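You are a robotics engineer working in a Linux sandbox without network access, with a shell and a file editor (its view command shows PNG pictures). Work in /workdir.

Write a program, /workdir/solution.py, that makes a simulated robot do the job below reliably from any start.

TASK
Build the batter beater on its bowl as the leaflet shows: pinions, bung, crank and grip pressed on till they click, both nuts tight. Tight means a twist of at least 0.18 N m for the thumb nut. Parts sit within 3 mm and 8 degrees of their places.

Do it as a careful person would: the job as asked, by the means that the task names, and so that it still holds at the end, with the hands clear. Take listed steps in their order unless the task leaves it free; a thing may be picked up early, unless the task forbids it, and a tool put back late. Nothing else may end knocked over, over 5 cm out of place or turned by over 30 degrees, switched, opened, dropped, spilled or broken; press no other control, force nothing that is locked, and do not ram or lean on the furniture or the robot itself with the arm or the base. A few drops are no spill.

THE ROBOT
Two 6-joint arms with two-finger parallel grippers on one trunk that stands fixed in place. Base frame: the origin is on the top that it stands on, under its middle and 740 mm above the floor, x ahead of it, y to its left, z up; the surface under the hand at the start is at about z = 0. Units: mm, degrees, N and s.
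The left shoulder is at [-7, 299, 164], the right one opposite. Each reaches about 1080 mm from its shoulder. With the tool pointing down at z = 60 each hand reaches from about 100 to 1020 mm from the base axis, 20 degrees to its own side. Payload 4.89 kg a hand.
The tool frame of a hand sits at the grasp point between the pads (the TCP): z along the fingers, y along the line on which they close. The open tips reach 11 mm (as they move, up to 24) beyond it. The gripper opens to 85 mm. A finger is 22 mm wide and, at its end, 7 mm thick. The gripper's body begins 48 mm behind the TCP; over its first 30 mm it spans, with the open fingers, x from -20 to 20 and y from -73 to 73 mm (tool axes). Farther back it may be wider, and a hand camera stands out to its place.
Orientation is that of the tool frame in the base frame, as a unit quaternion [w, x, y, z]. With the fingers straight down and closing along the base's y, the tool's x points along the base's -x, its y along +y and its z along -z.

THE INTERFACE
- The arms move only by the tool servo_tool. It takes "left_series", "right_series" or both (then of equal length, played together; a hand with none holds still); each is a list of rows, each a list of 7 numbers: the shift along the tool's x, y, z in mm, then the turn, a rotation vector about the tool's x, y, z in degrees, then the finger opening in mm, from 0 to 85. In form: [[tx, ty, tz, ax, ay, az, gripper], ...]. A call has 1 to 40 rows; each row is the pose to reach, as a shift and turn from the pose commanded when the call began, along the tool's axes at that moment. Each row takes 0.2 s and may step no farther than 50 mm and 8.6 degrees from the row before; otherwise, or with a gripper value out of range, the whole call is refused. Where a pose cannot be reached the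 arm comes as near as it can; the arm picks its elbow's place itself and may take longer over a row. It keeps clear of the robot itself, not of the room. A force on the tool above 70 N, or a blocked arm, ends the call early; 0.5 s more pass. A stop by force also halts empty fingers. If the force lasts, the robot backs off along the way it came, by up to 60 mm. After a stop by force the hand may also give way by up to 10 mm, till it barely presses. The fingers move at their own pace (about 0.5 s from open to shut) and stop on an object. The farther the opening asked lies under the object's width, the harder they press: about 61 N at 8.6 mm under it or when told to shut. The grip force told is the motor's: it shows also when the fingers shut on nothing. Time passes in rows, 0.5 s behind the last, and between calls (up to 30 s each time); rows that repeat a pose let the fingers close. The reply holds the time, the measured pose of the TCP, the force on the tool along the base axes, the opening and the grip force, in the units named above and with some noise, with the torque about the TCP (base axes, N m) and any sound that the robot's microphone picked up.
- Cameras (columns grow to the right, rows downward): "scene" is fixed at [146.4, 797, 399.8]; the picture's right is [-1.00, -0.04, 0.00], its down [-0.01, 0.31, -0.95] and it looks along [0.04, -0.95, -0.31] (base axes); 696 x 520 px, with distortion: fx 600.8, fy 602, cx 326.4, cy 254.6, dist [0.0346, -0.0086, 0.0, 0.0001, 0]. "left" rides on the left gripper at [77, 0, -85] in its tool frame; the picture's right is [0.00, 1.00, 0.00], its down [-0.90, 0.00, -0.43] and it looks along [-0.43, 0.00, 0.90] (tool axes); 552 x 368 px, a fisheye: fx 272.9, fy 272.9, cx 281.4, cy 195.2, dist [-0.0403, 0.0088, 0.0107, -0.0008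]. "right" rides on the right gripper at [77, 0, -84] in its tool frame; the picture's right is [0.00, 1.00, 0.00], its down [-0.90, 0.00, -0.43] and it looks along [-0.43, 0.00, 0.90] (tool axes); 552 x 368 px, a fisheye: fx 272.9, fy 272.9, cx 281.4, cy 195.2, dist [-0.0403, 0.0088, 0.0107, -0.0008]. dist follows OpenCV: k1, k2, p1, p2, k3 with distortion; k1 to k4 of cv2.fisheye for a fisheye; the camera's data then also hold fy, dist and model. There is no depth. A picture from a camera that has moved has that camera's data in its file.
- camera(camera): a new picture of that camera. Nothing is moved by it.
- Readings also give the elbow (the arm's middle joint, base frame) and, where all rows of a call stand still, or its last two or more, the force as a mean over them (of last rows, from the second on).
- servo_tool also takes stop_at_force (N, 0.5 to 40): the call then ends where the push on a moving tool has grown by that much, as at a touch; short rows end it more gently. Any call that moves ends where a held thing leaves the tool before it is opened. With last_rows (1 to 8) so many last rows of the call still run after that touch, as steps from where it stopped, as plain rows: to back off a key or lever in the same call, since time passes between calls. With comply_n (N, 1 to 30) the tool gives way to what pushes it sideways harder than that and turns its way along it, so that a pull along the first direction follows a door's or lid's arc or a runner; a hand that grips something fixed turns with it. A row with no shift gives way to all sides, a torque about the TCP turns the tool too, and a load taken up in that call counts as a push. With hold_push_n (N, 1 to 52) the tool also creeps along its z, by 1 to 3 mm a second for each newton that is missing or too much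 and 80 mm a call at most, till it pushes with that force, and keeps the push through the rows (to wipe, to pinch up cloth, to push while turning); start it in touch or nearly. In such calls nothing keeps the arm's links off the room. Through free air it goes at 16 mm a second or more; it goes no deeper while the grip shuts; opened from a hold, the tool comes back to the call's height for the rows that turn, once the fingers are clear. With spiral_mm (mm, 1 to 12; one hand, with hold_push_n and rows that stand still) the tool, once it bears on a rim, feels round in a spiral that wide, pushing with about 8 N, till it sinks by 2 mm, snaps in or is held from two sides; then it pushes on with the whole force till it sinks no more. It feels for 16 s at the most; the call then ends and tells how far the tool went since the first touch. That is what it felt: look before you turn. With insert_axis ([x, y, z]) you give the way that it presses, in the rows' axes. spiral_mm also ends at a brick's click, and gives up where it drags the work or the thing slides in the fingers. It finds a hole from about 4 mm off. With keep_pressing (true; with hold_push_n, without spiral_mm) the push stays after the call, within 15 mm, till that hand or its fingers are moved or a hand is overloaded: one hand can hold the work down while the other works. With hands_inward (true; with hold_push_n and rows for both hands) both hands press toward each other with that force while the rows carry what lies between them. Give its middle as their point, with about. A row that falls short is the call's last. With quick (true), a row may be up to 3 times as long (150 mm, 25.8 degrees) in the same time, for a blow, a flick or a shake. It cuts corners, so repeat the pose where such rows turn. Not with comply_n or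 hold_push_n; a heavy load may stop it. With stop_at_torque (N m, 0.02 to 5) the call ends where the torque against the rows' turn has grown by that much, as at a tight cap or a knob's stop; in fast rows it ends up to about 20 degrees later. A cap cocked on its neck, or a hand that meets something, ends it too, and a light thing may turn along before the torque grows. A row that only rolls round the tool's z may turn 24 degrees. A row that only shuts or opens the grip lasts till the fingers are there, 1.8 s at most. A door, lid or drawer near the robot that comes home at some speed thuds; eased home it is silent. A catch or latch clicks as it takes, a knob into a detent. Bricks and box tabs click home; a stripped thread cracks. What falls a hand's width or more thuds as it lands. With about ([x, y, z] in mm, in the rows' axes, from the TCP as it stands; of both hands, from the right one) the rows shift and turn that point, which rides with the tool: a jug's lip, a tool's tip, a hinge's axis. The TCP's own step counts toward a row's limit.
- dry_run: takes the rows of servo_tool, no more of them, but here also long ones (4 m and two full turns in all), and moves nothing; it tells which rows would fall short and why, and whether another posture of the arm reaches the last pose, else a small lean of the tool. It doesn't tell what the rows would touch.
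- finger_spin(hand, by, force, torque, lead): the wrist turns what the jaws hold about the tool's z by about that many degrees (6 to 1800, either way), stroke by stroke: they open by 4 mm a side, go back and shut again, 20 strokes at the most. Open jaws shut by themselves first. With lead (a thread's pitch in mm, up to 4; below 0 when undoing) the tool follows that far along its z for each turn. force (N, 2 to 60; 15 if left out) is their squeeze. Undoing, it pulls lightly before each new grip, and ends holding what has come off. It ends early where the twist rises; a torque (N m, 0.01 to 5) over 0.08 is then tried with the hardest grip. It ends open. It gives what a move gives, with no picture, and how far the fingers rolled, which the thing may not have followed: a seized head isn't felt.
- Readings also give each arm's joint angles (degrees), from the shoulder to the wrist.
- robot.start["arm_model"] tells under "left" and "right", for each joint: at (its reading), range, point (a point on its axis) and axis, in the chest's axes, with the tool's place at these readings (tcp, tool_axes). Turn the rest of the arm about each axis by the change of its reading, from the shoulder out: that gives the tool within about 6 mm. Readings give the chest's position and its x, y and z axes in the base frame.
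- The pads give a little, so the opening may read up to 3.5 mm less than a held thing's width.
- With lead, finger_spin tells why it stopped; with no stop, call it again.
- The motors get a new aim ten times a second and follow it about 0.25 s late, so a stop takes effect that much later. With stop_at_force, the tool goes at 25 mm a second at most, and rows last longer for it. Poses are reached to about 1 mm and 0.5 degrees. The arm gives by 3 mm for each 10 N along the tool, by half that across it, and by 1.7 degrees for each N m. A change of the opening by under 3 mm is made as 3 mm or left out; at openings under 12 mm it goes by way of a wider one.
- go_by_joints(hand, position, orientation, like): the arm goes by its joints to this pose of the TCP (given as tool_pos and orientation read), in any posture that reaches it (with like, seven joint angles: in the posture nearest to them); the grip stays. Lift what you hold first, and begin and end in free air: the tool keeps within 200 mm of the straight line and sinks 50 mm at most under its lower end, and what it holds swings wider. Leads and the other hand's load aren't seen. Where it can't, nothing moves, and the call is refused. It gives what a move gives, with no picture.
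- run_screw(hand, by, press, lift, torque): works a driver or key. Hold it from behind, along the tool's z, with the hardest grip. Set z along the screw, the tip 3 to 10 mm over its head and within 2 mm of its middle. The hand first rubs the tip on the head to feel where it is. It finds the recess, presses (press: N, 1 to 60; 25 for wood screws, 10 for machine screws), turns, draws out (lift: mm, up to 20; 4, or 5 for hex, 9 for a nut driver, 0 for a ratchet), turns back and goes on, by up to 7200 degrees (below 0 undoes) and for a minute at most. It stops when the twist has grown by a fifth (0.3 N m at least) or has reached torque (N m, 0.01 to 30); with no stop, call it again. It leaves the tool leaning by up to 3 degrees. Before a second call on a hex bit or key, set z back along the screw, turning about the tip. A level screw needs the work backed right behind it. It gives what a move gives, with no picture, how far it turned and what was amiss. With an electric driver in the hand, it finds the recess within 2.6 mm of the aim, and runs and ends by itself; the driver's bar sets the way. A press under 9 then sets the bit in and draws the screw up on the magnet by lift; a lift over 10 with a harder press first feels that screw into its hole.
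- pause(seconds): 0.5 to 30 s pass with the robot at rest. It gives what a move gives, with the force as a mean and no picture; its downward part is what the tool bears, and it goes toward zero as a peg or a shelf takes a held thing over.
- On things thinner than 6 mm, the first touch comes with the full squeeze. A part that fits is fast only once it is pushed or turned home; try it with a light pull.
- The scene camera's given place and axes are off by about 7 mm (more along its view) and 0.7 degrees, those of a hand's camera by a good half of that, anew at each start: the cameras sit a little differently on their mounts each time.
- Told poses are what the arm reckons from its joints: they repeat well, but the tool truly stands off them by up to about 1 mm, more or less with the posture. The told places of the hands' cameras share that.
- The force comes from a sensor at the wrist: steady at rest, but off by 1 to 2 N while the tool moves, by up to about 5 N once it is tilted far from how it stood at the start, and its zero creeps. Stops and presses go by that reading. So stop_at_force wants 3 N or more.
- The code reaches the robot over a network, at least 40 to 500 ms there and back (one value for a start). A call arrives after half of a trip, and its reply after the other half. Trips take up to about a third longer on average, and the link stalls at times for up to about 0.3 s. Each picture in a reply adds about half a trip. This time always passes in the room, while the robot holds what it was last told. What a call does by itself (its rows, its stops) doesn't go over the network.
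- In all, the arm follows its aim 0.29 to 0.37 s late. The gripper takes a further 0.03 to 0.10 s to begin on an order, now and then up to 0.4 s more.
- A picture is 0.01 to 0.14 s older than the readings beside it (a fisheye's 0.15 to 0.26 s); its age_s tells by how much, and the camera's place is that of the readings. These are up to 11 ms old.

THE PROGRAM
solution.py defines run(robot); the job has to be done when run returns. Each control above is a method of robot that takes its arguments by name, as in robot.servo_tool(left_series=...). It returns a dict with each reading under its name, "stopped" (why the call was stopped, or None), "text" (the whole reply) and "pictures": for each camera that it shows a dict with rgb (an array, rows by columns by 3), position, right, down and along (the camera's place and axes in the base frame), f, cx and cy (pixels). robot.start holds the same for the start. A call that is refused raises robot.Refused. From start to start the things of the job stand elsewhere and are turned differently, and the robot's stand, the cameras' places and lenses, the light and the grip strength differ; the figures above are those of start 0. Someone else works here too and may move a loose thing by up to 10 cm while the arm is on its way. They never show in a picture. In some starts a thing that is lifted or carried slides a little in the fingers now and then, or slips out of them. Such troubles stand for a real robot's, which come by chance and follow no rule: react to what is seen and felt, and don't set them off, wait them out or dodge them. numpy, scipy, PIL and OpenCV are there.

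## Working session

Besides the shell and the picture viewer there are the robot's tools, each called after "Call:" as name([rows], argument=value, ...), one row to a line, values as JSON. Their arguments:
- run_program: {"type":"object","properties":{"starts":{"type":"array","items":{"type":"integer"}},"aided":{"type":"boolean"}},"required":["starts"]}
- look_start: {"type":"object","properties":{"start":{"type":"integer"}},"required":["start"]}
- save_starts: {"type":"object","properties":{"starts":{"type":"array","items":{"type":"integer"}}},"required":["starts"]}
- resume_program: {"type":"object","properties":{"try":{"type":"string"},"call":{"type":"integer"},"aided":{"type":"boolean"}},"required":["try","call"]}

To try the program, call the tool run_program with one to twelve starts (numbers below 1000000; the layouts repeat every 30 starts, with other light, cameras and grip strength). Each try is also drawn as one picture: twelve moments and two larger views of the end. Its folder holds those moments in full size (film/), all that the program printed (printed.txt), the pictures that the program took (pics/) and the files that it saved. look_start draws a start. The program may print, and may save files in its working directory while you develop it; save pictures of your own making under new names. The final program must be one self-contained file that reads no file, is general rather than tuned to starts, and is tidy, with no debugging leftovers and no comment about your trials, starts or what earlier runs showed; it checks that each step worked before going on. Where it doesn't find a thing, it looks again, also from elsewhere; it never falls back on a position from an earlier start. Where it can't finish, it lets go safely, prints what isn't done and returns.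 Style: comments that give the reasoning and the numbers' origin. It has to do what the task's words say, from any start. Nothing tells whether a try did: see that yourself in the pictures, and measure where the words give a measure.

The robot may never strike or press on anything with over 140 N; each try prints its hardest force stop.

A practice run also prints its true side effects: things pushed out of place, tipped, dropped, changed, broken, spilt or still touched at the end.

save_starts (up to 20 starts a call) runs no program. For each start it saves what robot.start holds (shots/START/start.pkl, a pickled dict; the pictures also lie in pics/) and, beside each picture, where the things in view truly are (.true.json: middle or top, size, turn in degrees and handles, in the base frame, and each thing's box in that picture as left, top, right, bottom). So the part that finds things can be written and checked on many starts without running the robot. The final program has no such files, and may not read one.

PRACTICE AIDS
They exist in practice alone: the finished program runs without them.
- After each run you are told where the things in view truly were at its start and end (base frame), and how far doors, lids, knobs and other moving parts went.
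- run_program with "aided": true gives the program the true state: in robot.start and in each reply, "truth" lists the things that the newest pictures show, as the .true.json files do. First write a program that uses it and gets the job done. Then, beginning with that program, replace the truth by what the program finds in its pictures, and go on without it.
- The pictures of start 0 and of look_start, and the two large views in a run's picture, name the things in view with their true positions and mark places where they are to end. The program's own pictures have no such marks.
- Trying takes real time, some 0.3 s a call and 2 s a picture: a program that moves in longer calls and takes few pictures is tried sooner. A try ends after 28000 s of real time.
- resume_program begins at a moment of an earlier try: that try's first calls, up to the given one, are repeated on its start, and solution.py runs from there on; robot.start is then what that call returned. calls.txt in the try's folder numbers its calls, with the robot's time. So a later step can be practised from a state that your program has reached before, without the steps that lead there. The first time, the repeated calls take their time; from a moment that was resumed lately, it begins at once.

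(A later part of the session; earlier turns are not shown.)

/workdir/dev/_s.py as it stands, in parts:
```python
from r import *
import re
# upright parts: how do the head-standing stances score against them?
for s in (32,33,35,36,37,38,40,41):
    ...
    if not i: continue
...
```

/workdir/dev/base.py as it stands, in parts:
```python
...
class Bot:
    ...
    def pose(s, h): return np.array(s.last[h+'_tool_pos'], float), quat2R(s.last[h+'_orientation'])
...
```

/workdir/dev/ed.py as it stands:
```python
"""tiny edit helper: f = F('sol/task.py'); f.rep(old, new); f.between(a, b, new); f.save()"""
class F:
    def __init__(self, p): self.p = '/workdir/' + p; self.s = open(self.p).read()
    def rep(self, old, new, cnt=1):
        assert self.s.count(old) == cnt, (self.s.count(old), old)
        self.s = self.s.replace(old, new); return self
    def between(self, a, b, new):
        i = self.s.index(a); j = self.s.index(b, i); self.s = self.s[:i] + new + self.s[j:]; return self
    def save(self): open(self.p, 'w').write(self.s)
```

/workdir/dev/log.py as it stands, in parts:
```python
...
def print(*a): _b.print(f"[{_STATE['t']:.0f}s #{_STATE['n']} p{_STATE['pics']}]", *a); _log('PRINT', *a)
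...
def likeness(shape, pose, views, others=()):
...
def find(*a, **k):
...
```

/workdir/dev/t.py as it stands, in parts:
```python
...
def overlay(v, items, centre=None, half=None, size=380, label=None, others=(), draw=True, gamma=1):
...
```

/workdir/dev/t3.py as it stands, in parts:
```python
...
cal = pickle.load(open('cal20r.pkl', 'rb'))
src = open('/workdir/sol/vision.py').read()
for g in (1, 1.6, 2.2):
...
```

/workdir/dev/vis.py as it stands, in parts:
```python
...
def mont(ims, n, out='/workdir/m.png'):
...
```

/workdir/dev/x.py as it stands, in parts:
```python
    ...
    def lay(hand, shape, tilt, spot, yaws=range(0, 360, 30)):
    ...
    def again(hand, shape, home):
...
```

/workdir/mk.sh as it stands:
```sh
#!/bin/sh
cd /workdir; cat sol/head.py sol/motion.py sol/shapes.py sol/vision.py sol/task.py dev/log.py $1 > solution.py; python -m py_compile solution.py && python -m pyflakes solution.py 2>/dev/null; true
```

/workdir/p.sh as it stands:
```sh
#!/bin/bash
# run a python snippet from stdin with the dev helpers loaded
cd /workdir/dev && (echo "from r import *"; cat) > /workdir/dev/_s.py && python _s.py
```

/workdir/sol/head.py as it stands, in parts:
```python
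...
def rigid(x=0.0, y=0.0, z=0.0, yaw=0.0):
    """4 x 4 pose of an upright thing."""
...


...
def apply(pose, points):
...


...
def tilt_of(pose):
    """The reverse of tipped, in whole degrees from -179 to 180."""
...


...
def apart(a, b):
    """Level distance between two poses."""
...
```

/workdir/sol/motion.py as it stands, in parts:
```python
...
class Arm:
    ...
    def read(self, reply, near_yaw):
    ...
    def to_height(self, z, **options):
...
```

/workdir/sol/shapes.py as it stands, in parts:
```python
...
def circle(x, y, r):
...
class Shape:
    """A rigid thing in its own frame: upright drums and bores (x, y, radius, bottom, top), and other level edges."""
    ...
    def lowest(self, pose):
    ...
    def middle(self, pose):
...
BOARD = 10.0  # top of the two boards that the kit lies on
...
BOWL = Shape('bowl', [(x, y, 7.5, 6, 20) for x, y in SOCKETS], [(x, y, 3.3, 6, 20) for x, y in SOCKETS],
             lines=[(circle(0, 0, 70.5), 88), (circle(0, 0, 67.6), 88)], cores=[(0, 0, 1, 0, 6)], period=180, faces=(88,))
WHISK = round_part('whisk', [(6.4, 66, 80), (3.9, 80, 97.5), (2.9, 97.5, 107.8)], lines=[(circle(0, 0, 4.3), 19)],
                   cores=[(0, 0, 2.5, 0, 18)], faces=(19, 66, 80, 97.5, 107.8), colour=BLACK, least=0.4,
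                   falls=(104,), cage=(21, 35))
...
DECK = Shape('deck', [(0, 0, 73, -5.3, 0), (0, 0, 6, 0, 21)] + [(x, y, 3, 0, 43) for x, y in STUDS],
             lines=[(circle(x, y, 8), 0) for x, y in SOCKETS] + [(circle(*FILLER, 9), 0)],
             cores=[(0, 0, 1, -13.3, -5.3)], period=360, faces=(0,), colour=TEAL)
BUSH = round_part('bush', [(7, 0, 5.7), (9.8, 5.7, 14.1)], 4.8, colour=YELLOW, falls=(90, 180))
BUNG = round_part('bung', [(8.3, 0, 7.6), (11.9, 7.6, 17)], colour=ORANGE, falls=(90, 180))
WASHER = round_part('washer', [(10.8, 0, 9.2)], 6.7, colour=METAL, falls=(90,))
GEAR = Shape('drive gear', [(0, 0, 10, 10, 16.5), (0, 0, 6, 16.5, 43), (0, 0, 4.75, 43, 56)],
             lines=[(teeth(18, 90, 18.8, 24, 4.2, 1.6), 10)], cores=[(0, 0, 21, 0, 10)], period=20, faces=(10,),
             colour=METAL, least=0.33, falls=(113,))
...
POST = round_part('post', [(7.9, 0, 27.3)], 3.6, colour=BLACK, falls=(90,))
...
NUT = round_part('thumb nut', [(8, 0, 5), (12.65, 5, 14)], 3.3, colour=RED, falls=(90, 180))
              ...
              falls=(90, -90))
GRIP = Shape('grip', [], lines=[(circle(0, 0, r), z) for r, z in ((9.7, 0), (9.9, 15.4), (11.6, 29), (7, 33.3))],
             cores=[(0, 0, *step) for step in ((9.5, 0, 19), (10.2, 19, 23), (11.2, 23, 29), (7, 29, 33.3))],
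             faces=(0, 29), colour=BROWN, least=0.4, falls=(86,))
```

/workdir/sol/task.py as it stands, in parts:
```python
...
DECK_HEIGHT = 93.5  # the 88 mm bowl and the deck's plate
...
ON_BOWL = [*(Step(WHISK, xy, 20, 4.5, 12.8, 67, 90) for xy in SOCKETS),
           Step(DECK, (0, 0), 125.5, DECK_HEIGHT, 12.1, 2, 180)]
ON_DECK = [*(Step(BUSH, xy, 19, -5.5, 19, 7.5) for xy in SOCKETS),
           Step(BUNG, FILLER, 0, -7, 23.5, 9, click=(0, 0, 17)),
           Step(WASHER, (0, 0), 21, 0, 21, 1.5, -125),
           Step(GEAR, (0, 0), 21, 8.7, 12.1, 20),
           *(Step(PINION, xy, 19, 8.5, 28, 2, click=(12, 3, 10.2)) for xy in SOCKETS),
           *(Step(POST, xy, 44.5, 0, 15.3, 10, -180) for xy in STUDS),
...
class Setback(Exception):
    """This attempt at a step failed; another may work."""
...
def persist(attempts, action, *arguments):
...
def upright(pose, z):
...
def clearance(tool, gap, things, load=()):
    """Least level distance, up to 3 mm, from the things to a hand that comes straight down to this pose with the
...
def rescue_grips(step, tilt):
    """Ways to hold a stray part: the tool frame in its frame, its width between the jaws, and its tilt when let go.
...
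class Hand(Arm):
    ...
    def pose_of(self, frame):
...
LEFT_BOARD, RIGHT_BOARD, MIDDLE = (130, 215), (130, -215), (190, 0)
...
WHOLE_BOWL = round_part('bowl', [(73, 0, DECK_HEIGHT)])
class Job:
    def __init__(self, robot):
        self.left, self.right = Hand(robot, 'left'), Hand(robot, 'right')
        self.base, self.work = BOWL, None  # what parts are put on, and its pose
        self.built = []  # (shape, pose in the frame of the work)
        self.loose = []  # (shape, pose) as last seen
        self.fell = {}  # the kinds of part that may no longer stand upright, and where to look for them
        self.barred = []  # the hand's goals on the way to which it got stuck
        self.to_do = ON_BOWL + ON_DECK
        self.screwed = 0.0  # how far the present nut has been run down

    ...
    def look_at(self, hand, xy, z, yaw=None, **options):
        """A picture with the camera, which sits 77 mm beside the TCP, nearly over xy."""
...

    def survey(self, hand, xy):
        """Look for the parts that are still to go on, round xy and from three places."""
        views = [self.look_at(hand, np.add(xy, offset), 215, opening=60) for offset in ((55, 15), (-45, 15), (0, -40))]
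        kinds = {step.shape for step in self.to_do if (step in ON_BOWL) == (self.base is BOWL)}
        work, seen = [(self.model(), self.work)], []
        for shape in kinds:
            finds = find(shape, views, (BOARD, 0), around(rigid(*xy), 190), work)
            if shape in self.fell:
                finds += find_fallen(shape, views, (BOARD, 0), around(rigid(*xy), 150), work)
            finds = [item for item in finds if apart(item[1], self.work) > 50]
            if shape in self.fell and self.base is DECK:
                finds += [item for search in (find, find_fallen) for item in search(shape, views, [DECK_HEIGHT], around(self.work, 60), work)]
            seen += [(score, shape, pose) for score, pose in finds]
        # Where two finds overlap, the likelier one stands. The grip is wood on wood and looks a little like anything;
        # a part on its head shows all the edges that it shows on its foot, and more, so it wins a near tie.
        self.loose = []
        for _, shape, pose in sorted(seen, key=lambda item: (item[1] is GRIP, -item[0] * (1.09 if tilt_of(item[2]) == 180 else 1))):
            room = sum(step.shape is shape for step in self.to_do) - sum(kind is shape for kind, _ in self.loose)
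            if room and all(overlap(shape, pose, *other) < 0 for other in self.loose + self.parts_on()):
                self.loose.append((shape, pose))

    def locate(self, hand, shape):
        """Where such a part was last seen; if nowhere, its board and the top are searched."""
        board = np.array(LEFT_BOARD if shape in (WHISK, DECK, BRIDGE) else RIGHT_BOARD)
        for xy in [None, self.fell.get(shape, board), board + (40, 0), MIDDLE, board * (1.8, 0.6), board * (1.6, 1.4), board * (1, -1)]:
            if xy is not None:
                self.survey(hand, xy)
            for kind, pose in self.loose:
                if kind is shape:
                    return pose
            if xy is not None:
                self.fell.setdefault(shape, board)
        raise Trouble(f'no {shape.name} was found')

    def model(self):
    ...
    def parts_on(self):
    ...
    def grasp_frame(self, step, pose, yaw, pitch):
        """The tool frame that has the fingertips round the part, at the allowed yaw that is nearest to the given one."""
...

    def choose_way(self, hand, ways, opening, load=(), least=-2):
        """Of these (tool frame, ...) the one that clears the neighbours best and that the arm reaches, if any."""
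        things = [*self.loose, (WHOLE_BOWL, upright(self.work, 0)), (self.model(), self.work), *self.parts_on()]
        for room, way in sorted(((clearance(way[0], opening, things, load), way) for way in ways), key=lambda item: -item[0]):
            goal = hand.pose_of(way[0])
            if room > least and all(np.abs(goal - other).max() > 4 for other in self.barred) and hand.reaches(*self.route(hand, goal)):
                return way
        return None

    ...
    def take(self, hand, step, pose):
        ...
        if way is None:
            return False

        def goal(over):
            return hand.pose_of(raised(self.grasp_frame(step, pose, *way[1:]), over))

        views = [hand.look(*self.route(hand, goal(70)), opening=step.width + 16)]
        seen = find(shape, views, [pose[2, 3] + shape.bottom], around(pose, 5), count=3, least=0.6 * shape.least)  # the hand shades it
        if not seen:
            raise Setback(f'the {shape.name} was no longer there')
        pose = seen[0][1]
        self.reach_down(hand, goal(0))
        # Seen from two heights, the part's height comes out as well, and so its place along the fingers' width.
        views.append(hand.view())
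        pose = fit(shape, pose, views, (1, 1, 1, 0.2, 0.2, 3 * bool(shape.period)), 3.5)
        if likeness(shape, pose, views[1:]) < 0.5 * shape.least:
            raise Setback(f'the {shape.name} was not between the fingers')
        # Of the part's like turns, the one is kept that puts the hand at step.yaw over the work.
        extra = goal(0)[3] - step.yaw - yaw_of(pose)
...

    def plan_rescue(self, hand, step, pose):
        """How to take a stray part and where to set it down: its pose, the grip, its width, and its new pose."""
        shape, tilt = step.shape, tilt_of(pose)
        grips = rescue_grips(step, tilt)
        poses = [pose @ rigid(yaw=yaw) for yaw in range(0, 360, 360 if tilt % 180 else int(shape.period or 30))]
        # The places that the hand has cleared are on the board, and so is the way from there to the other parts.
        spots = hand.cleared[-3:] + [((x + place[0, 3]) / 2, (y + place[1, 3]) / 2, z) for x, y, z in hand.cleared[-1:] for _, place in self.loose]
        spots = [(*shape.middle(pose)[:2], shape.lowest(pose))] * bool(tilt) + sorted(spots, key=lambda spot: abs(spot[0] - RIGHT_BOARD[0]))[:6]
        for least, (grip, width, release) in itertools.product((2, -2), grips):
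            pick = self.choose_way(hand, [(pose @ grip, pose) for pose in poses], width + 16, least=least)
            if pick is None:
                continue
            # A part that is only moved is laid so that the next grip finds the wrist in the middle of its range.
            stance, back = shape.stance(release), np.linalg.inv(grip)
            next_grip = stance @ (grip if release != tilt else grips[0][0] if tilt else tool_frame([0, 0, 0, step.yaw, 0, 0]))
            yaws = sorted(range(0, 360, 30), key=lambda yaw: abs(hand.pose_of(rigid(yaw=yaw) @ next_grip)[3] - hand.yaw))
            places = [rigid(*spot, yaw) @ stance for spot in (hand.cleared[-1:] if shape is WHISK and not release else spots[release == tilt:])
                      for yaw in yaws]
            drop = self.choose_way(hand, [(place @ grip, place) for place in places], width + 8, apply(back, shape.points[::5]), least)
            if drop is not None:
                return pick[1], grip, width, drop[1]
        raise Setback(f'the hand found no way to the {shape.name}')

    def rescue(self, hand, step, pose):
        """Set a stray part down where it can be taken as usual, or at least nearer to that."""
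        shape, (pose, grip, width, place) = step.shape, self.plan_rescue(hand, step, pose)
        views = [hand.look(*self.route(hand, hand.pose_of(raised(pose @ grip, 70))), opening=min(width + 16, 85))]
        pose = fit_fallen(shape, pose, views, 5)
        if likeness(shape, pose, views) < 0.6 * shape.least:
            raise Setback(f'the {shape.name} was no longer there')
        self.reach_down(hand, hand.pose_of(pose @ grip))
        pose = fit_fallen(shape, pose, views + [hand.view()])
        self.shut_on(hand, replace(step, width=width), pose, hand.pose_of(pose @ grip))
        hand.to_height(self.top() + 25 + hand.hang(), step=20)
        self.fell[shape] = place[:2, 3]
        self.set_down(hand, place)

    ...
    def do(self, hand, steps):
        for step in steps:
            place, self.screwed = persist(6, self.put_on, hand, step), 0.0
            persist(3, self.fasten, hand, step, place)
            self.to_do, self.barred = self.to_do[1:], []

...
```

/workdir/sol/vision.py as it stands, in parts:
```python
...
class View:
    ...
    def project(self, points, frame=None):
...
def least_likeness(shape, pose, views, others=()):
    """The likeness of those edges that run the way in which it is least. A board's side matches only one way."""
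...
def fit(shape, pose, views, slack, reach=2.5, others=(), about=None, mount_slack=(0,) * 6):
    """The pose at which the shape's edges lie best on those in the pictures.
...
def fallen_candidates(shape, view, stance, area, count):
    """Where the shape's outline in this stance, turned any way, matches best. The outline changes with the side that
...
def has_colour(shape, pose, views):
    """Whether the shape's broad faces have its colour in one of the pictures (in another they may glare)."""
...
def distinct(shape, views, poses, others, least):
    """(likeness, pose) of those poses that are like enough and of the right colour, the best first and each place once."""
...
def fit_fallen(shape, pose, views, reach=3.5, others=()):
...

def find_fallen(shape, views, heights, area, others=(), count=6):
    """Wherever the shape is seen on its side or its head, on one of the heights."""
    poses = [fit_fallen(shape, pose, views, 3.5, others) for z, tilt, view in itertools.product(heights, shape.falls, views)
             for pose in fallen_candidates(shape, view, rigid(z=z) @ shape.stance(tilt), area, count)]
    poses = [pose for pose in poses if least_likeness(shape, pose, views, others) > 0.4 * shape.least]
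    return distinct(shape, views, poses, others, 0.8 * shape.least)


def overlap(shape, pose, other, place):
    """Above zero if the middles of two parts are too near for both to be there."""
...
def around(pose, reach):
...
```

Call:
resume_program(try="031_start41", call=106, aided=true)

```text
start 41: the program ran to its end; ended at 678 s after 212 calls; force stops 0; side effects: none; picture: runs/036_start41/film.png
truly, at the start (base frame, mm): whisking bowl middle [139.0, -16.0, 44.0], turned -92.0 degrees; wire whisk head middle [193.0, 244.0, 64.0], turned -91.0 degrees; wire whisk head middle [191.0, 154.0, 64.0], turned -91.0 degrees; gear deck middle [52.0, 201.0, 39.0], turned -91.0 degrees; beater bush middle [5.0, -164.0, 17.0], turned -90.0 degrees; bridge post middle [121.0, -164.0, 24.0], turned -90.0 degrees; beater bush middle [5.0, -230.0, 17.0], turned -90.0 degrees; bridge post middle [121.0, -230.0, 24.0], turned -90.0 degrees; gear washer middle [121.0, -296.0, 15.0], turned -90.0 degrees; drive gear middle [188.0, -168.0, 38.0], turned -90.0 degrees; gear bridge middle [262.0, 198.0, 15.0], turned -1.0 degrees; small pinion middle [63.0, -164.0, 15.0], turned -90.0 degrees; thumb nut middle [5.0, -296.0, 17.0], turned -90.0 degrees; small pinion middle [63.0, -230.0, 15.0], turned -90.0 degrees; thumb nut middle [63.0, -296.0, 17.0], turned -90.0 degrees; beater crank middle [258.0, -204.0, 22.0], turned -90.0 degrees
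truly, at the end (base frame, mm): whisking bowl middle [168.0, -14.0, 44.0], turned -95.0 degrees; wire whisk head middle [165.0, -48.0, 59.0], turned -95.0 degrees; wire whisk head middle [171.0, 20.0, 59.0], turned -96.0 degrees; gear deck middle [168.0, -13.0, 109.0], turned -95.0 degrees; beater bush middle [85.0, -199.0, 20.0], turned -60.0 degrees; bridge post middle [121.0, -164.0, 24.0], turned -90.0 degrees; beater bush middle [5.0, -230.0, 17.0], turned -90.0 degrees; bridge post middle [121.0, -231.0, 24.0], turned -90.0 degrees; gear washer middle [121.0, -296.0, 15.0], turned -90.0 degrees; drive gear middle [188.0, -168.0, 38.0], turned -90.0 degrees; gear bridge middle [262.0, 198.0, 15.0], turned -1.0 degrees; small pinion middle [63.0, -164.0, 15.0], turned -90.0 degrees; thumb nut middle [5.0, -296.0, 17.0], turned -90.0 degrees; small pinion middle [63.0, -230.0, 15.0], turned -90.0 degrees; thumb nut middle [63.0, -296.0, 17.0], turned -90.0 degrees; beater crank middle [143.0, -226.0, 22.0], turned -60.0 degrees
[278s #43 p11] grip NOT FOUND
[493s #128 p28] crank the fingers met something on their way down
[536s #139 p32] crank the fingers met something on their way down
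[578s #150 p36] crank the fingers met something on their way down
[579s #151 p36] crank gave up
on.py", line 1035, in rescue
    shape, (pose, grip, width, place) = step.shape, self.plan_rescue(hand, step, pose)
                                                    ~~~~~~~~~~~~~~~~^^^^^^^^^^^^^^^^^^
  File "solution.py", line 1026, in plan_rescue
    places = [rigid(*spot, yaw) @ stance for spot in (hand.cleared[-1:] if shape is WHISK and not release else spots[release == tilt:])
                                                                                                               ~~~~~^^^^^^^^^^^^^^^^^^
TypeError: slice indices must be integers or None or have an __index__ method
```

```bash
cd /workdir && cat > dev/dg.sh <<'E'
#!/bin/sh
# digest of a rescue test
grep -n "====\|TRUTH\|PRINT\|^-- res\|^-- take\|grasp\|STOP\|out of" /workdir/runs/$1/log.txt | sed -e 's/ err \[[^]]*\]//' -e 's/ Mz [^ ]*//' -e "s/{'stop_at_force': [0-9]}//" | cut -c1-${2:-170}
E
chmod +x dev/dg.sh; dev/dg.sh 036_start41 | head -60; ./p.sh <<'E'
import re
L=open('/workdir/runs/036_start41/log.txt').read().split('\n')
ims=[]
for n in (8,9,10): v=rv(36,41,n); ims.append(overlay(v,[],centre=v.project(np.array([150,-197,20.])),half=60,size=380,gamma=.7,label=str(n))); print([(t['name'],t['centre'],t['yaw'],t['tilt']) for t in v.truth if 'grip' in t['name']])
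for n in (27,31,35): v=rv(36,41,n); ims.append(overlay(v,[],centre=(276,184),half=190,size=380,gamma=.7,label=str(n)))
mont(ims,3)
E
```

```text
8:-- take
10:* grasp [-90.  -0.] at [ 184. -237.   48.]
22:  l 227s #17 [184.4, -237.6, 48.6, -89.8, 0.7, -0.1] F [-0.3, 0.9, 1.2] gap 23.8 49.3  {'stopped in row 1': 'force'} STOP
33:* grasp [-180.  -55.] at [ 168. -237.   34.]
36:* grasp [-240.   31.] at [ 162. -217.   38.]
45:  l 265s #35 [161.7, -217.7, 38.8, -240.3, 30.9, 0.3] F [-0.3, 1.2, 0.5] gap 23.8 49.8  {'stopped in row 1': 'force'} STOP
48:==== test grip
56:TRUTH []
57:PRINT grip NOT FOUND
65:-- take
67:* grasp [-90.9  -0. ] at [ 258. -178.   36.]
78:  l 323s #59 [257.4, -180.3, 37.1, -89.5, 0.2, 0.2] F [-0.1, 1.0, 0.9] gap 18.7 50.3  {'stopped in row 1': 'force'} STOP
89:* grasp [-0.2 -0. ] at [ 257. -202.   28.]
92:* grasp [-180.2   -0. ] at [ 257. -202.   28.]
94:* grasp [88. -0.] at [ 171. -113.   18.]
104:  l 366s #79 [171.8, -113.2, 26.0, 88.2, -0.1, -1.7] F [-0.1, 0.8, 0.9] gap 67.9 49.6  {'stopped in row 1': 'force'} STOP
107:  l 369s #81 [171.7, -113.0, 26.7, 87.7, 0.0, -0.3] F [0.0, 0.9, 1.3] gap 67.9 49.5  {'stopped in row 4': 'force'} STOP
110:  l 371s #83 [172.3, -114.3, 26.8, 88.7, 0.0, -0.3] F [0.1, 0.8, 0.4] gap 67.9 49.0  {'stopped in row 4': 'force'} STOP
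114:  l 374s #86 [172.0, -112.5, 27.0, 87.5, 1.3, -0.1] F [-0.1, 1.1, 0.2] gap 67.9 49.3  {'stopped in row 3': 'force'} STOP
118:  l 378s #89 [170.6, -113.8, 26.3, 89.0, 1.0, -1.3] F [-0.4, 0.8, 0.6] gap 67.9 49.1  {'stopped in row 4': 'force'} STOP
121:  l 380s #91 [172.4, -113.7, 26.6, 87.2, 0.1, -0.6] F [-0.4, 1.2, 0.3] gap 67.9 49.8  {'stopped in row 3': 'force'} STOP
125:  l 384s #94 [171.5, -112.8, 18.1, 89.0, 0.8, -0.5] F [-0.1, 1.0, 1.3] gap 67.9 49.4  {'stopped in row 7': 'force'} STOP
128:==== test crank
136:TRUTH [([172.0, -114.0, 12.0], 180.0, 0)]
137:-- take
139:-- rescue
144:* grasp [-89.9 -15. ] at [ 171. -112.   20.]
146:* grasp [ 30. -15.] at [ 143. -225.   31.]
158:  l 448s #116 [143.5, -225.3, 30.9, 30.3, -14.1, 0.6] F [0.5, 1.5, -0.5] gap 67.9 49.9  {'stopped in row 1': 'force'} STOP
168:TRUTH [([143.0, -226.0, 22.0], -60.0, 0)]
169:-- take
171:* grasp [-59.6  10. ] at [ 128. -201.   36.]
174:  l 493s #128 [128.1, -202.0, 57.5, -60.8, 9.8, -0.4] F [0.3, 1.2, 1.3] gap 35.5 0.1  {'stopped in row 1': 'force'} STOP
175:PRINT crank the fingers met something on their way down
184:TRUTH [([143.0, -226.0, 22.0], -60.0, 0)]
185:-- take
187:* grasp [-59.7   5. ] at [ 129. -202.   36.]
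190:  l 536s #139 [129.2, -203.9, 58.7, -59.1, 5.1, -0.1] F [-0.1, 1.1, 1.1] gap 35.5 0.0  {'stopped in row 1': 'force'} STOP
191:PRINT crank the fingers met something on their way down
200:TRUTH [([143.0, -226.0, 22.0], -60.0, 0)]
201:-- take
203:* grasp [-59.6  -0. ] at [ 130. -204.   36.]
206:  l 578s #150 [130.7, -205.8, 59.6, -60.7, 0.1, -0.2] F [-0.5, 1.5, 1.1] gap 35.5 0.1  {'stopped in row 1': 'force'} STOP
207:PRINT crank the fingers met something on their way down
209:PRINT crank gave up
217:-- take
226:* grasp [-180.    5.] at [   6. -163.   41.]
238:  l 613s #175 [6.7, -162.8, 41.3, -179.7, 5.0, -0.9] F [-0.1, 1.5, 0.4] gap 19.9 50.2  {'stopped in row 1': 'force'} STOP
254:* grasp [-30. -55.] at [  20. -170.   34.]
258:* grasp [30. 35.] at [  71. -209.   37.]
268:  l 655s #200 [70.7, -208.2, 36.8, 30.8, 34.9, -0.8] F [-1.5, 0.7, 1.2] gap 19.5 49.6  {'stopped in row 1': 'force'} STOP
271:==== test bush
279:TRUTH [([85.0, -199.0, 20.0], -60.0, 90), ([5.0, -230.0, 17.0], -90.0, 0)]
280:-- rescue
286:* grasp [ 90. -40.] at [ 129. -189.   37.]
[]
[]
[]
```

View /workdir/m.png

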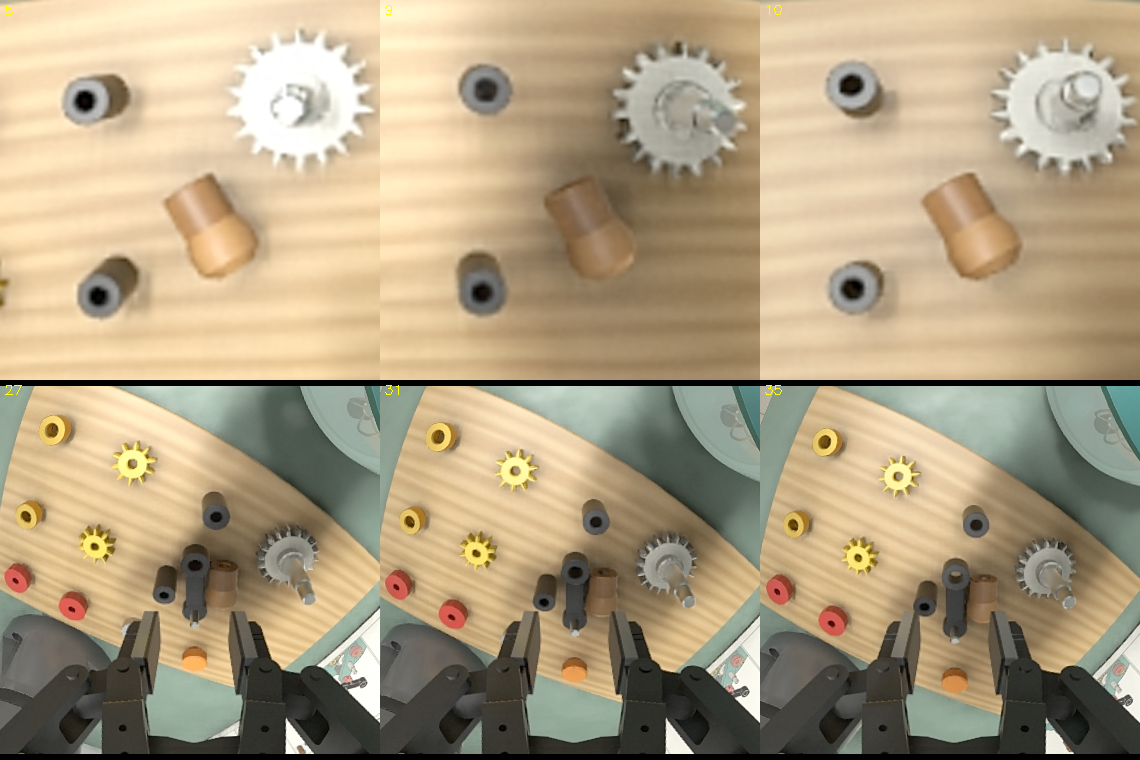

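```bash
cd /workdir/dev && python - <<'E'
from ed import F
f=F('sol/shapes.py')
f.between("GRIP = Shape(","             faces=(0, 29)","""GRIP = Shape('grip', [(0, 0, 9.7, 0, 15.4)], lines=[(circle(0, 0, r), z) for r, z in ((11.6, 29), (7, 33.3))],
             cores=[(0, 0, *step) for step in ((9.5, 15.4, 19), (10.2, 19, 23), (11.2, 23, 29), (7, 29, 33.3))],
""")
f.save()
f=F('sol/task.py')
f.rep('''    def choose_way(self, hand, ways, opening, load=(), least=-2):
        """Of these (tool frame, ...) the one that clears the neighbours best and that the arm reaches, if any."""
        things = [*self.loose, (WHOLE_BOWL, upright(self.work, 0)), (self.model(), self.work), *self.parts_on()]
''','''    def obstacles(self):
        return [*self.loose, (WHOLE_BOWL, upright(self.work, 0)), (self.model(), self.work), *self.parts_on()]

    def choose_way(self, hand, ways, opening, load=(), least=-2):
        """Of these (tool frame, ...) the one that clears the neighbours best and that the arm reaches, if any."""
        things = self.obstacles()
''')
f.between("    def plan_rescue(","    def rescue(",'''    def free_spots(self, hand):
        """Places on the board that the hand has cleared, and those halfway from the last of them to the other parts;
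        the nearest to the board's middle first, since there the hand can lean between mast and leaflet."""
        halfway = [(*(pose[:2, 3] + spot[:2]) / 2, spot[2]) for spot in hand.cleared[-1:] for _, pose in self.loose]
        spots = [spot for spot in hand.cleared + halfway if all(apart(rigid(*spot), pose) > 35 for _, pose in self.loose)]
        return sorted(spots, key=lambda spot: abs(spot[0] - RIGHT_BOARD[0]))[:6]

    def plan_rescue(self, hand, step, pose):
        """How to take a stray part and where to set it down: its pose, the grip, its width, and its new pose."""
        shape, tilt, things = step.shape, tilt_of(pose), self.obstacles()
        grips, usual = rescue_grips(step, tilt), self.grasp_frame(step, shape.stance(0), hand.yaw, 0)
        poses = [pose @ rigid(yaw=yaw) for yaw in range(0, 360, 360 if tilt % 180 else int(shape.period or 30))]
        for least, (grip, width, release) in itertools.product((2, -2), grips):
            pick = self.choose_way(hand, [(pose @ grip, pose) for pose in poses], width + 16, least=least)
            if pick is None:
                continue
            # The next grip has to have room there too, and should find the wrist in the middle of its range.
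            stance = shape.stance(release)
            following = stance @ grips[0][0] if tilt and release == tilt else usual
            spots = hand.cleared[-1:] if shape is WHISK and not release else [(*pose[:2, 3], shape.lowest(pose))] + self.free_spots(hand)
            sites = [rigid(*spot, yaw) for spot in spots for yaw in range(0, 360, 30)]
            sites = [site for site in sites if clearance(site @ following, step.width + 16, things) > least]
            sites.sort(key=lambda site: abs(hand.pose_of(site @ (following if release == tilt else stance @ grip))[3] - hand.yaw) // 45)
            load = apply(np.linalg.inv(grip), shape.points[::5])
            drop = self.choose_way(hand, [(site @ stance @ grip, site @ stance) for site in sites], width + 8, load, least)
            if drop is not None:
                return pick[1], grip, width, drop[1]
        raise Setback(f'the hand found no way to the {shape.name}')

''')
f.rep("[(*pose[:2, 3], shape.lowest(pose))] + self.free_spots(hand)","self.free_spots(hand) + [(*pose[:2, 3], shape.lowest(pose))] * bool(tilt)")
f.save()
E
cd /workdir;  ./p.sh <<'E'
V=[rv(36,41,n) for n in (8,9,10)]
R=find_fallen(GRIP,V,(10,0),around(rigid(150,-197),150)); print([(round(float(s),2),round(float(least_likeness(GRIP,p,V)),2),GRIP.middle(p).round()) for s,p in R])
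print([(round(float(s),2),p[:3,3].round()) for s,p in find(GRIP,V,(10,0),around(rigid(150,-197),190))])
for s,ns in ((32,(36,37,38)),(36,(35,36,37)),(40,(35,36,37)),(41,(36,37,38))):
    V=[rv(31,s,n) for n in ns]; print(s,[(round(float(s),2),p[:3,3].round()) for s,p in find(GRIP,V,(10,0),around(rigid(130,-215),190))])
    if s in (32,40):
      for sh in (GRIP,POST,BUSH,NUT,WASHER,BUNG,GEAR): print('   false',sh.name,[(round(float(s),2),sh.middle(p)[:2].round().tolist(),tilt_of(p)) for s,p in find_fallen(sh,V,(10,0),around(rigid(130,-215),150))])
E
```

```text
[(0.4, 0.3, array([ 157., -210.,   21.])), (0.36, 0.16, array([ 277., -139.,   11.])), (0.33, 0.2, array([ 262., -169.,   11.]))]
[(0.48, array([ 184., -295.,    0.])), (0.42, array([ 123., -161.,   10.]))]
32 [(0.77, array([ 183., -239.,   10.])), (0.47, array([ 180., -299.,    0.])), (0.44, array([   6., -230.,    0.]))]
   false grip [(0.36, [269.0, -177.0], 86)]
   false post []
   false bush [(0.66, [-0.0, -227.0], 180), (0.63, [-2.0, -161.0], 180), (0.51, [122.0, -162.0], 180)]
   false thumb nut [(0.4, [-0.0, -295.0], 90)]
   false washer []
   false bung [(0.69, [117.0, -300.0], 180), (0.62, [3.0, -162.0], 180), (0.61, [2.0, -228.0], 180), (0.58, [183.0, -302.0], 180)]
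   false drive gear [(0.29, [-6.0, -254.0], 113), (0.29, [-5.0, -187.0], 113)]
36 [(0.6, array([ 186., -238.,   10.])), (0.49, array([   9., -166.,    0.])), (0.46, array([ 185., -297.,    0.])), (0.43, array([ 123., -233.,    0.]))]
40 [(0.7, array([ 185., -238.,   10.])), (0.49, array([ 184., -296.,    0.])), (0.48, array([ 123., -231.,    0.])), (0.41, array([ 122., -166.,    0.]))]
   false grip [(0.38, [-1.0, -238.0], 86), (0.35, [258.0, -166.0], 86), (0.33, [-6.0, -297.0], 86)]
   false post []
   false bush [(0.7, [-1.0, -163.0], 180), (0.65, [2.0, -230.0], 180), (0.65, [121.0, -298.0], 180), (0.51, [122.0, -163.0], 180)]
   false thumb nut [(0.56, [2.0, -298.0], 180)]
   false washer []
   false bung [(0.69, [121.0, -299.0], 180), (0.67, [3.0, -164.0], 180), (0.61, [4.0, -230.0], 180)]
   false drive gear [(0.28, [-4.0, -201.0], 113)]
41 [(0.75, array([ 184., -237.,   10.])), (0.48, array([ 183., -295.,    0.])), (0.45, array([ 123., -230.,    0.])), (0.43, array([ 122., -162.,   10.]))]
```

```bash
cd /workdir;  ./p.sh <<'E'
V=[rv(36,41,n) for n in (8,9,10)]; U=[rv(31,36,n) for n in (35,36,37)]; U2=[rv(31,40,n) for n in (35,36,37)]
p0=find_fallen(GRIP,V,(10,),around(rigid(150,-197),30))[0][1]
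C=[(0, 0, *step) for step in ((9.5, 15.4, 19), (10.2, 19, 23), (11.2, 23, 29), (7, 29, 33.3))]
ims=[]
for d,l in (([(0,0,9.7,0,15.4)],((11.6,29),(7,33.3))),([(0,0,9.7,0,15.4),(0,0,11.5,22,29)],((7,33.3),)),([(0,0,9.7,0,15.4),(0,0,11.6,21,27)],((7,33.3),))):
    G=replace(GRIP,drums=d,lines=[(circle(0,0,r),z) for r,z in l],cores=C,faces=(0,))
    p=fit_fallen(G,p0,V); u=fit(G,rigid(186,-238,10),U,(1.5,1.5,0,0,0,0),3.5); u2=fit(G,rigid(185,-238,10),U2,(1.5,1.5,0,0,0,0),3.5)
    print(likeness(G,p,V),least_likeness(G,p,V),likeness(G,u,U),likeness(G,u2,U2))
    ims.append(overlay(V[1],[(G,p)],size=330,gamma=.7))
mont(ims,3)
E
```

```text
0.40177926 0.29657515876589224 0.60307944 0.70458084
0.245589 0.13530297017743864 0.5618214 0.67143106
0.1126409 -0.014274542012936636 0.5445369 0.64539087
```

View /workdir/m.png

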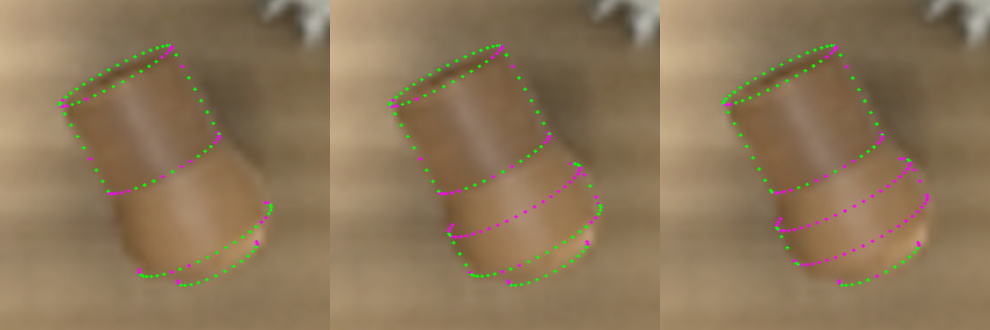

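```bash
cd /workdir/dev && python - <<'E'
from ed import F
f=F('sol/task.py')
f.between("    def survey(","    def locate(",'''    def sightings(self, shape, views, xy):
        """(likeness, pose) of such parts beside the work; of a kind that may have fallen also on it, in any stance."""
        work, fell = [(self.model(), self.work)], shape in self.fell
        standing, fallen = [], []
        for search, finds, reach in [(find, standing, 190)] + [(find_fallen, fallen, 150)] * fell:
            finds += [item for item in search(shape, views, (BOARD, 0), around(rigid(*xy), reach), work) if apart(item[1], self.work) > 50]
            if fell and self.base is DECK:
                finds += search(shape, views, [DECK_HEIGHT], around(self.work, 60), work)
        # On its head a part shows all the edges that it shows on its foot, and more, so it wins a near tie. Else a
        # fallen stance counts for less: there are so many of them that one is apt to match some other part.
        standing = [(score, next((p for s, p in fallen if s > 0.92 * score and overlap(shape, pose, shape, p) > 0), pose))
                    for score, pose in standing]
        return standing + [(0.85 * score, pose) for score, pose in fallen]

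    def survey(self, hand, xy):
        """Look for the parts that are still to go on, round xy and from three places."""
        views = [self.look_at(hand, np.add(xy, offset), 215, opening=60) for offset in ((55, 15), (-45, 15), (0, -40))]
        kinds = {step.shape for step in self.to_do if (step in ON_BOWL) == (self.base is BOWL)}
        seen = [(score, shape, pose) for shape in kinds for score, pose in self.sightings(shape, views, xy)
                if sum(kind is shape and overlap(shape, pose, kind, place) > 0 for kind, place in self.missed) < 2]
        # Where two finds overlap, the likelier one stands; the grip is wood on wood and looks a little like anything.
        self.loose = []
        for _, shape, pose in sorted(seen, key=lambda item: (item[1] is GRIP, -item[0])):
            room = sum(step.shape is shape for step in self.to_do) - sum(kind is shape for kind, _ in self.loose)
            if room and all(overlap(shape, pose, *other) < 0 for other in self.loose + self.parts_on()):
                self.loose.append((shape, pose))

''')
f.rep("        self.to_do = ON_BOWL + ON_DECK\n","        self.missed = []  # (shape, pose) of finds that a closer look didn't bear out\n        self.to_do = ON_BOWL + ON_DECK\n")
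f.rep("""        if not seen:
            raise Setback""","""        if not seen:
            self.missed.append((shape, pose))
            raise Setback""")
f.rep("""        if likeness(shape, pose, views) < 0.6 * shape.least:
            raise Setback""","""        if likeness(shape, pose, views) < 0.6 * shape.least:
            self.missed.append((shape, pose))
            raise Setback""")
f.rep("self.to_do, self.barred = self.to_do[1:], []","self.to_do, self.barred, self.missed = self.to_do[1:], [], []")
f.rep("persist(6, self.put_on","persist(8, self.put_on")
f.save()
E
cd /workdir; (cat dev/knock.txt; cat <<'E'
for shape, tilt, spot, *more in ((BUSH, 90, (92, -197, 10)), (GRIP, 86, (150, -197, 10)), (GEAR, 113, (235, -250, 10)), (NUT, 90, (150, -263, 10))):
    try:
        again(left, shape, lay(left, shape, tilt, spot, *more))
    except (Setback, Trouble) as e:
        print('scratch', shape.name, e); left.to_height(left.aim[2] + 45); job.loose = []
E
) | python dev/resume.py 31 41 36
```

```text
picture was call 108
```

Call:
resume_program(try="031_start41", call=106, aided=true)

```text
start 41: the program ran to its end; ended at 562 s after 219 calls; force stops 0; side effects: none; picture: runs/037_start41/film.png
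truly, at the start (base frame, mm): whisking bowl middle [139.0, -16.0, 44.0], turned -92.0 degrees; wire whisk head middle [193.0, 244.0, 64.0], turned -91.0 degrees; wire whisk head middle [191.0, 154.0, 64.0], turned -91.0 degrees; gear deck middle [52.0, 201.0, 39.0], turned -91.0 degrees; beater bush middle [5.0, -164.0, 17.0], turned -90.0 degrees; bridge post middle [121.0, -164.0, 24.0], turned -90.0 degrees; beater bush middle [5.0, -230.0, 17.0], turned -90.0 degrees; bridge post middle [121.0, -230.0, 24.0], turned -90.0 degrees; gear washer middle [121.0, -296.0, 15.0], turned -90.0 degrees; drive gear middle [188.0, -168.0, 38.0], turned -90.0 degrees; gear bridge middle [262.0, 198.0, 15.0], turned -1.0 degrees; small pinion middle [63.0, -164.0, 15.0], turned -90.0 degrees; thumb nut middle [5.0, -296.0, 17.0], turned -90.0 degrees; small pinion middle [63.0, -230.0, 15.0], turned -90.0 degrees; thumb nut middle [63.0, -296.0, 17.0], turned -90.0 degrees; beater crank middle [258.0, -204.0, 22.0], turned -90.0 degrees
truly, at the end (base frame, mm): whisking bowl middle [168.0, -14.0, 44.0], turned -95.0 degrees; wire whisk head middle [165.0, -48.0, 59.0], turned -95.0 degrees; wire whisk head middle [171.0, 20.0, 59.0], turned -96.0 degrees; gear deck middle [168.0, -13.0, 109.0], turned -95.0 degrees; beater bush middle [5.0, -164.0, 17.0], turned -90.0 degrees; bridge post middle [121.0, -164.0, 24.0], turned -90.0 degrees; beater bush middle [86.0, -201.0, 20.0], turned -60.0 degrees; bridge post middle [121.0, -230.0, 24.0], turned -90.0 degrees; gear washer middle [121.0, -296.0, 15.0], turned -90.0 degrees; drive gear middle [188.0, -168.0, 38.0], turned -90.0 degrees; gear bridge middle [262.0, 198.0, 15.0], turned -1.0 degrees; small pinion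 middle [63.0, -164.0, 15.0], turned -90.0 degrees; thumb nut middle [5.0, -296.0, 17.0], turned -90.0 degrees; small pinion middle [63.0, -230.0, 15.0], turned -90.0 degrees; thumb nut middle [63.0, -296.0, 17.0], turned -90.0 degrees; beater crank middle [258.0, -204.0, 22.0], turned -90.0 degrees
[277s #51 p11] bush NOT FOUND
[448s #127 p29] grip ok
[506s #167 p37] scratch drive gear the fingers met something on their way down
[551s #218 p45] scratch thumb nut cannot lay
```

```bash
cd /workdir; dev/dg.sh 037_start41 150 | awk '/==== test/{p=1} p{print} /PRINT.*(ok|FOUND|up)$/{p=0}' | head -70
```

```text
56:==== test bush
64:TRUTH [([5.0, -164.0, 17.0], -90.0, 0), ([86.0, -201.0, 20.0], -60.0, 90)]
65:PRINT bush NOT FOUND
114:==== test grip
122:TRUTH []
123:-- rescue
125:* grasp [-240.1   31. ] at [ 161. -215.   38.]
127:* grasp [-90. -40.] at [ 152. -209.   41.]
149:TRUTH []
150:-- take
152:* grasp [-90.  -0.] at [ 151. -198.   48.]
163:  l 444s #125 [183.6, -237.6, 49.4, -90.0, 0.1, 0.2] F [0.2, 1.1, 0.0] gap 23.8 49.6  {'stopped in row 1': 'force'} STOP
166:PRINT grip ok
```

```bash
cd /workdir; sed -n 63p runs/037_start41/log.txt | sed 's/\.[0-9]//g' | cut -c1-520; dev/dg.sh 037_start41 150 | sed -n '/grip ok/,$p' | head -12; ./p.sh <<'E'
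V=[rv(37,41,n) for n in (8,9,10)]
print([(round(float(s),2),BUSH.middle(p).round(),tilt_of(p)) for s,p in find_fallen(BUSH,V,(10,0),around(rigid(92,-197),150))])
P=[fit_fallen(BUSH,rigid(84.5,-199.5,10,y)@rigid(-7)@BUSH.stance(90),V,5) for y in range(0,360,30)]
p=max(P,key=lambda p:likeness(BUSH,p,V)); print(likeness(BUSH,p,V),least_likeness(BUSH,p,V),has_colour(BUSH,p,V),BUSH.middle(p))
for v in V: print([(BUSH.middle(q)[:2].round().tolist()) for q in fallen_candidates(BUSH,v,rigid(z=10)@BUSH.stance(90),around(rigid(92,-197),150),12)])
mont([overlay(v,[(BUSH,p)],size=330,gamma=.7) for v in V],3)
E
```

```text
* survey post [120, -228, 10] 0 t0 | thumb nut [4, -294, 10] 0 t0 | thumb nut [62, -294, 10] 0 t0 | bush [3, -162, 10] 0 t0 | washer [120, -294, 10] 0 t0 | post [120, -162, 10] 0 t0 | bung [184, -296, 10] 0 t0 | crank [257, -178, 10] -1 t0 | drive gear [187, -166, 10] 0 t0 | pinion [61, -162, 10] 0 t0 | pinion [61, -228, 10] 0 t0 | grip [184, -236, 10] 0 t0
166:PRINT grip ok
174:-- take
176:* grasp [-90.  -0.] at [ 187. -166.   54.]
188:  l 480s #144 [187.3, -166.8, 54.2, -90.0, -0.1, -0.1] F [0.0, 1.0, 0.9] gap 12.1 49.4  {'stopped in row 1': 'force'} STOP
200:* grasp [-159.9  -55. ] at [ 172. -172.   53.]
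203:* grasp [40.1 50. ] at [ 176. -176.   54.]
211:* grasp [-159.9  -75. ] at [ 171. -172.   47.]
216:* grasp [-60.  38.] at [ 215. -215.   37.]
218:  l 506s #167 [170.8, -172.6, 58.6, -159.5, -74.8, 0.4] F [-2.6, -0.4, -0.2] gap 28.5 0.1  {'stopped in row 1': 'force'} STOP
219:PRINT scratch drive gear the fingers met something on their way down
228:-- take
235:* grasp [-90.   5.] at [   4. -293.   38.]
[(0.69, array([   2., -162.,   17.]), 180), (0.68, array([ 120., -294.,   17.]), 180), (0.51, array([ 121., -231.,   17.]), 180), (0.51, array([ 121., -161.,   17.]), 180)]
0.38854715 0.3370477946888118 True [  85.26 -199.42   19.78]
[[-14.0, -132.0], [82.0, -199.0], [-7.0, -132.0], [1.0, -132.0], [89.0, -211.0], [2.0, -163.0], [120.0, -299.0], [193.0, -69.0], [181.0, -126.0], [59.0, -291.0], [86.0, -203.0], [121.0, -293.0]]
[[118.0, -148.0], [188.0, -131.0], [183.0, -131.0], [192.0, -131.0], [124.0, -148.0], [122.0, -298.0], [128.0, -148.0], [220.0, -72.0], [226.0, -69.0], [121.0, -162.0], [197.0, -67.0], [121.0, -147.0]]
[[88.0, -202.0], [85.0, -203.0], [82.0, -195.0], [2.0, -162.0], [122.0, -230.0], [222.0, -197.0], [226.0, -197.0], [223.0, -211.0], [121.0, -162.0], [121.0, -292.0], [121.0, -229.0], [180.0, -219.0]]
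```

View /workdir/m.png

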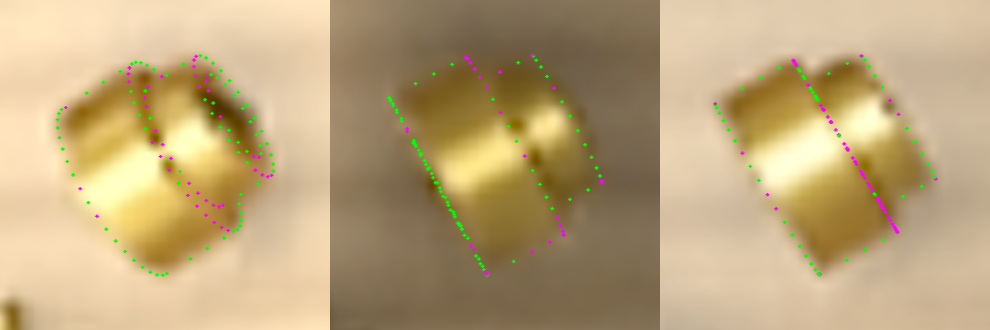

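```bash
cd /workdir/dev && python - <<'E'
from ed import F
f=F('sol/vision.py')
f.rep("""    poses = [pose for pose in poses if least_likeness(shape, pose, views, others) > 0.4 * shape.least]
    return distinct(shape, views, poses, others, 0.8 * shape.least)""","""    # Rims that are seen edge on show poorly, so the likeness is lower than that of a standing part.
    return distinct(shape, views, [pose for pose in poses if least_likeness(shape, pose, views, others) > 0.2], others, 0.3)""")
f.rep("def find_fallen(shape, views, heights, area, others=(), count=6):","def find_fallen(shape, views, heights, area, others=(), count=10):")
f.save()
f=F('sol/task.py')
f.rep("""        if likeness(shape, pose, views) < 0.6 * shape.least:
            self.missed""","""        if least_likeness(shape, pose, views) < 0.12:
            self.missed""")
f.save()
E
cd /workdir; grep -n -m1 -A2 "==== whisk" runs/031_start41/log.txt | cut -c1-100;  grep -m1 -A3 "==== whisk" runs/031_start41/log.txt | grep pic
```

```text
38:==== whisk (0, 34) t=52 #28
39--- take
40-  r 55s #29 [184.0, 279.9, 215.1, 89.9, 0.3, -0.2] err [-1.0, -0.1, 0.1, -0.1, 0.3, -0.2] F [-0.1
  pic p010 #30
```

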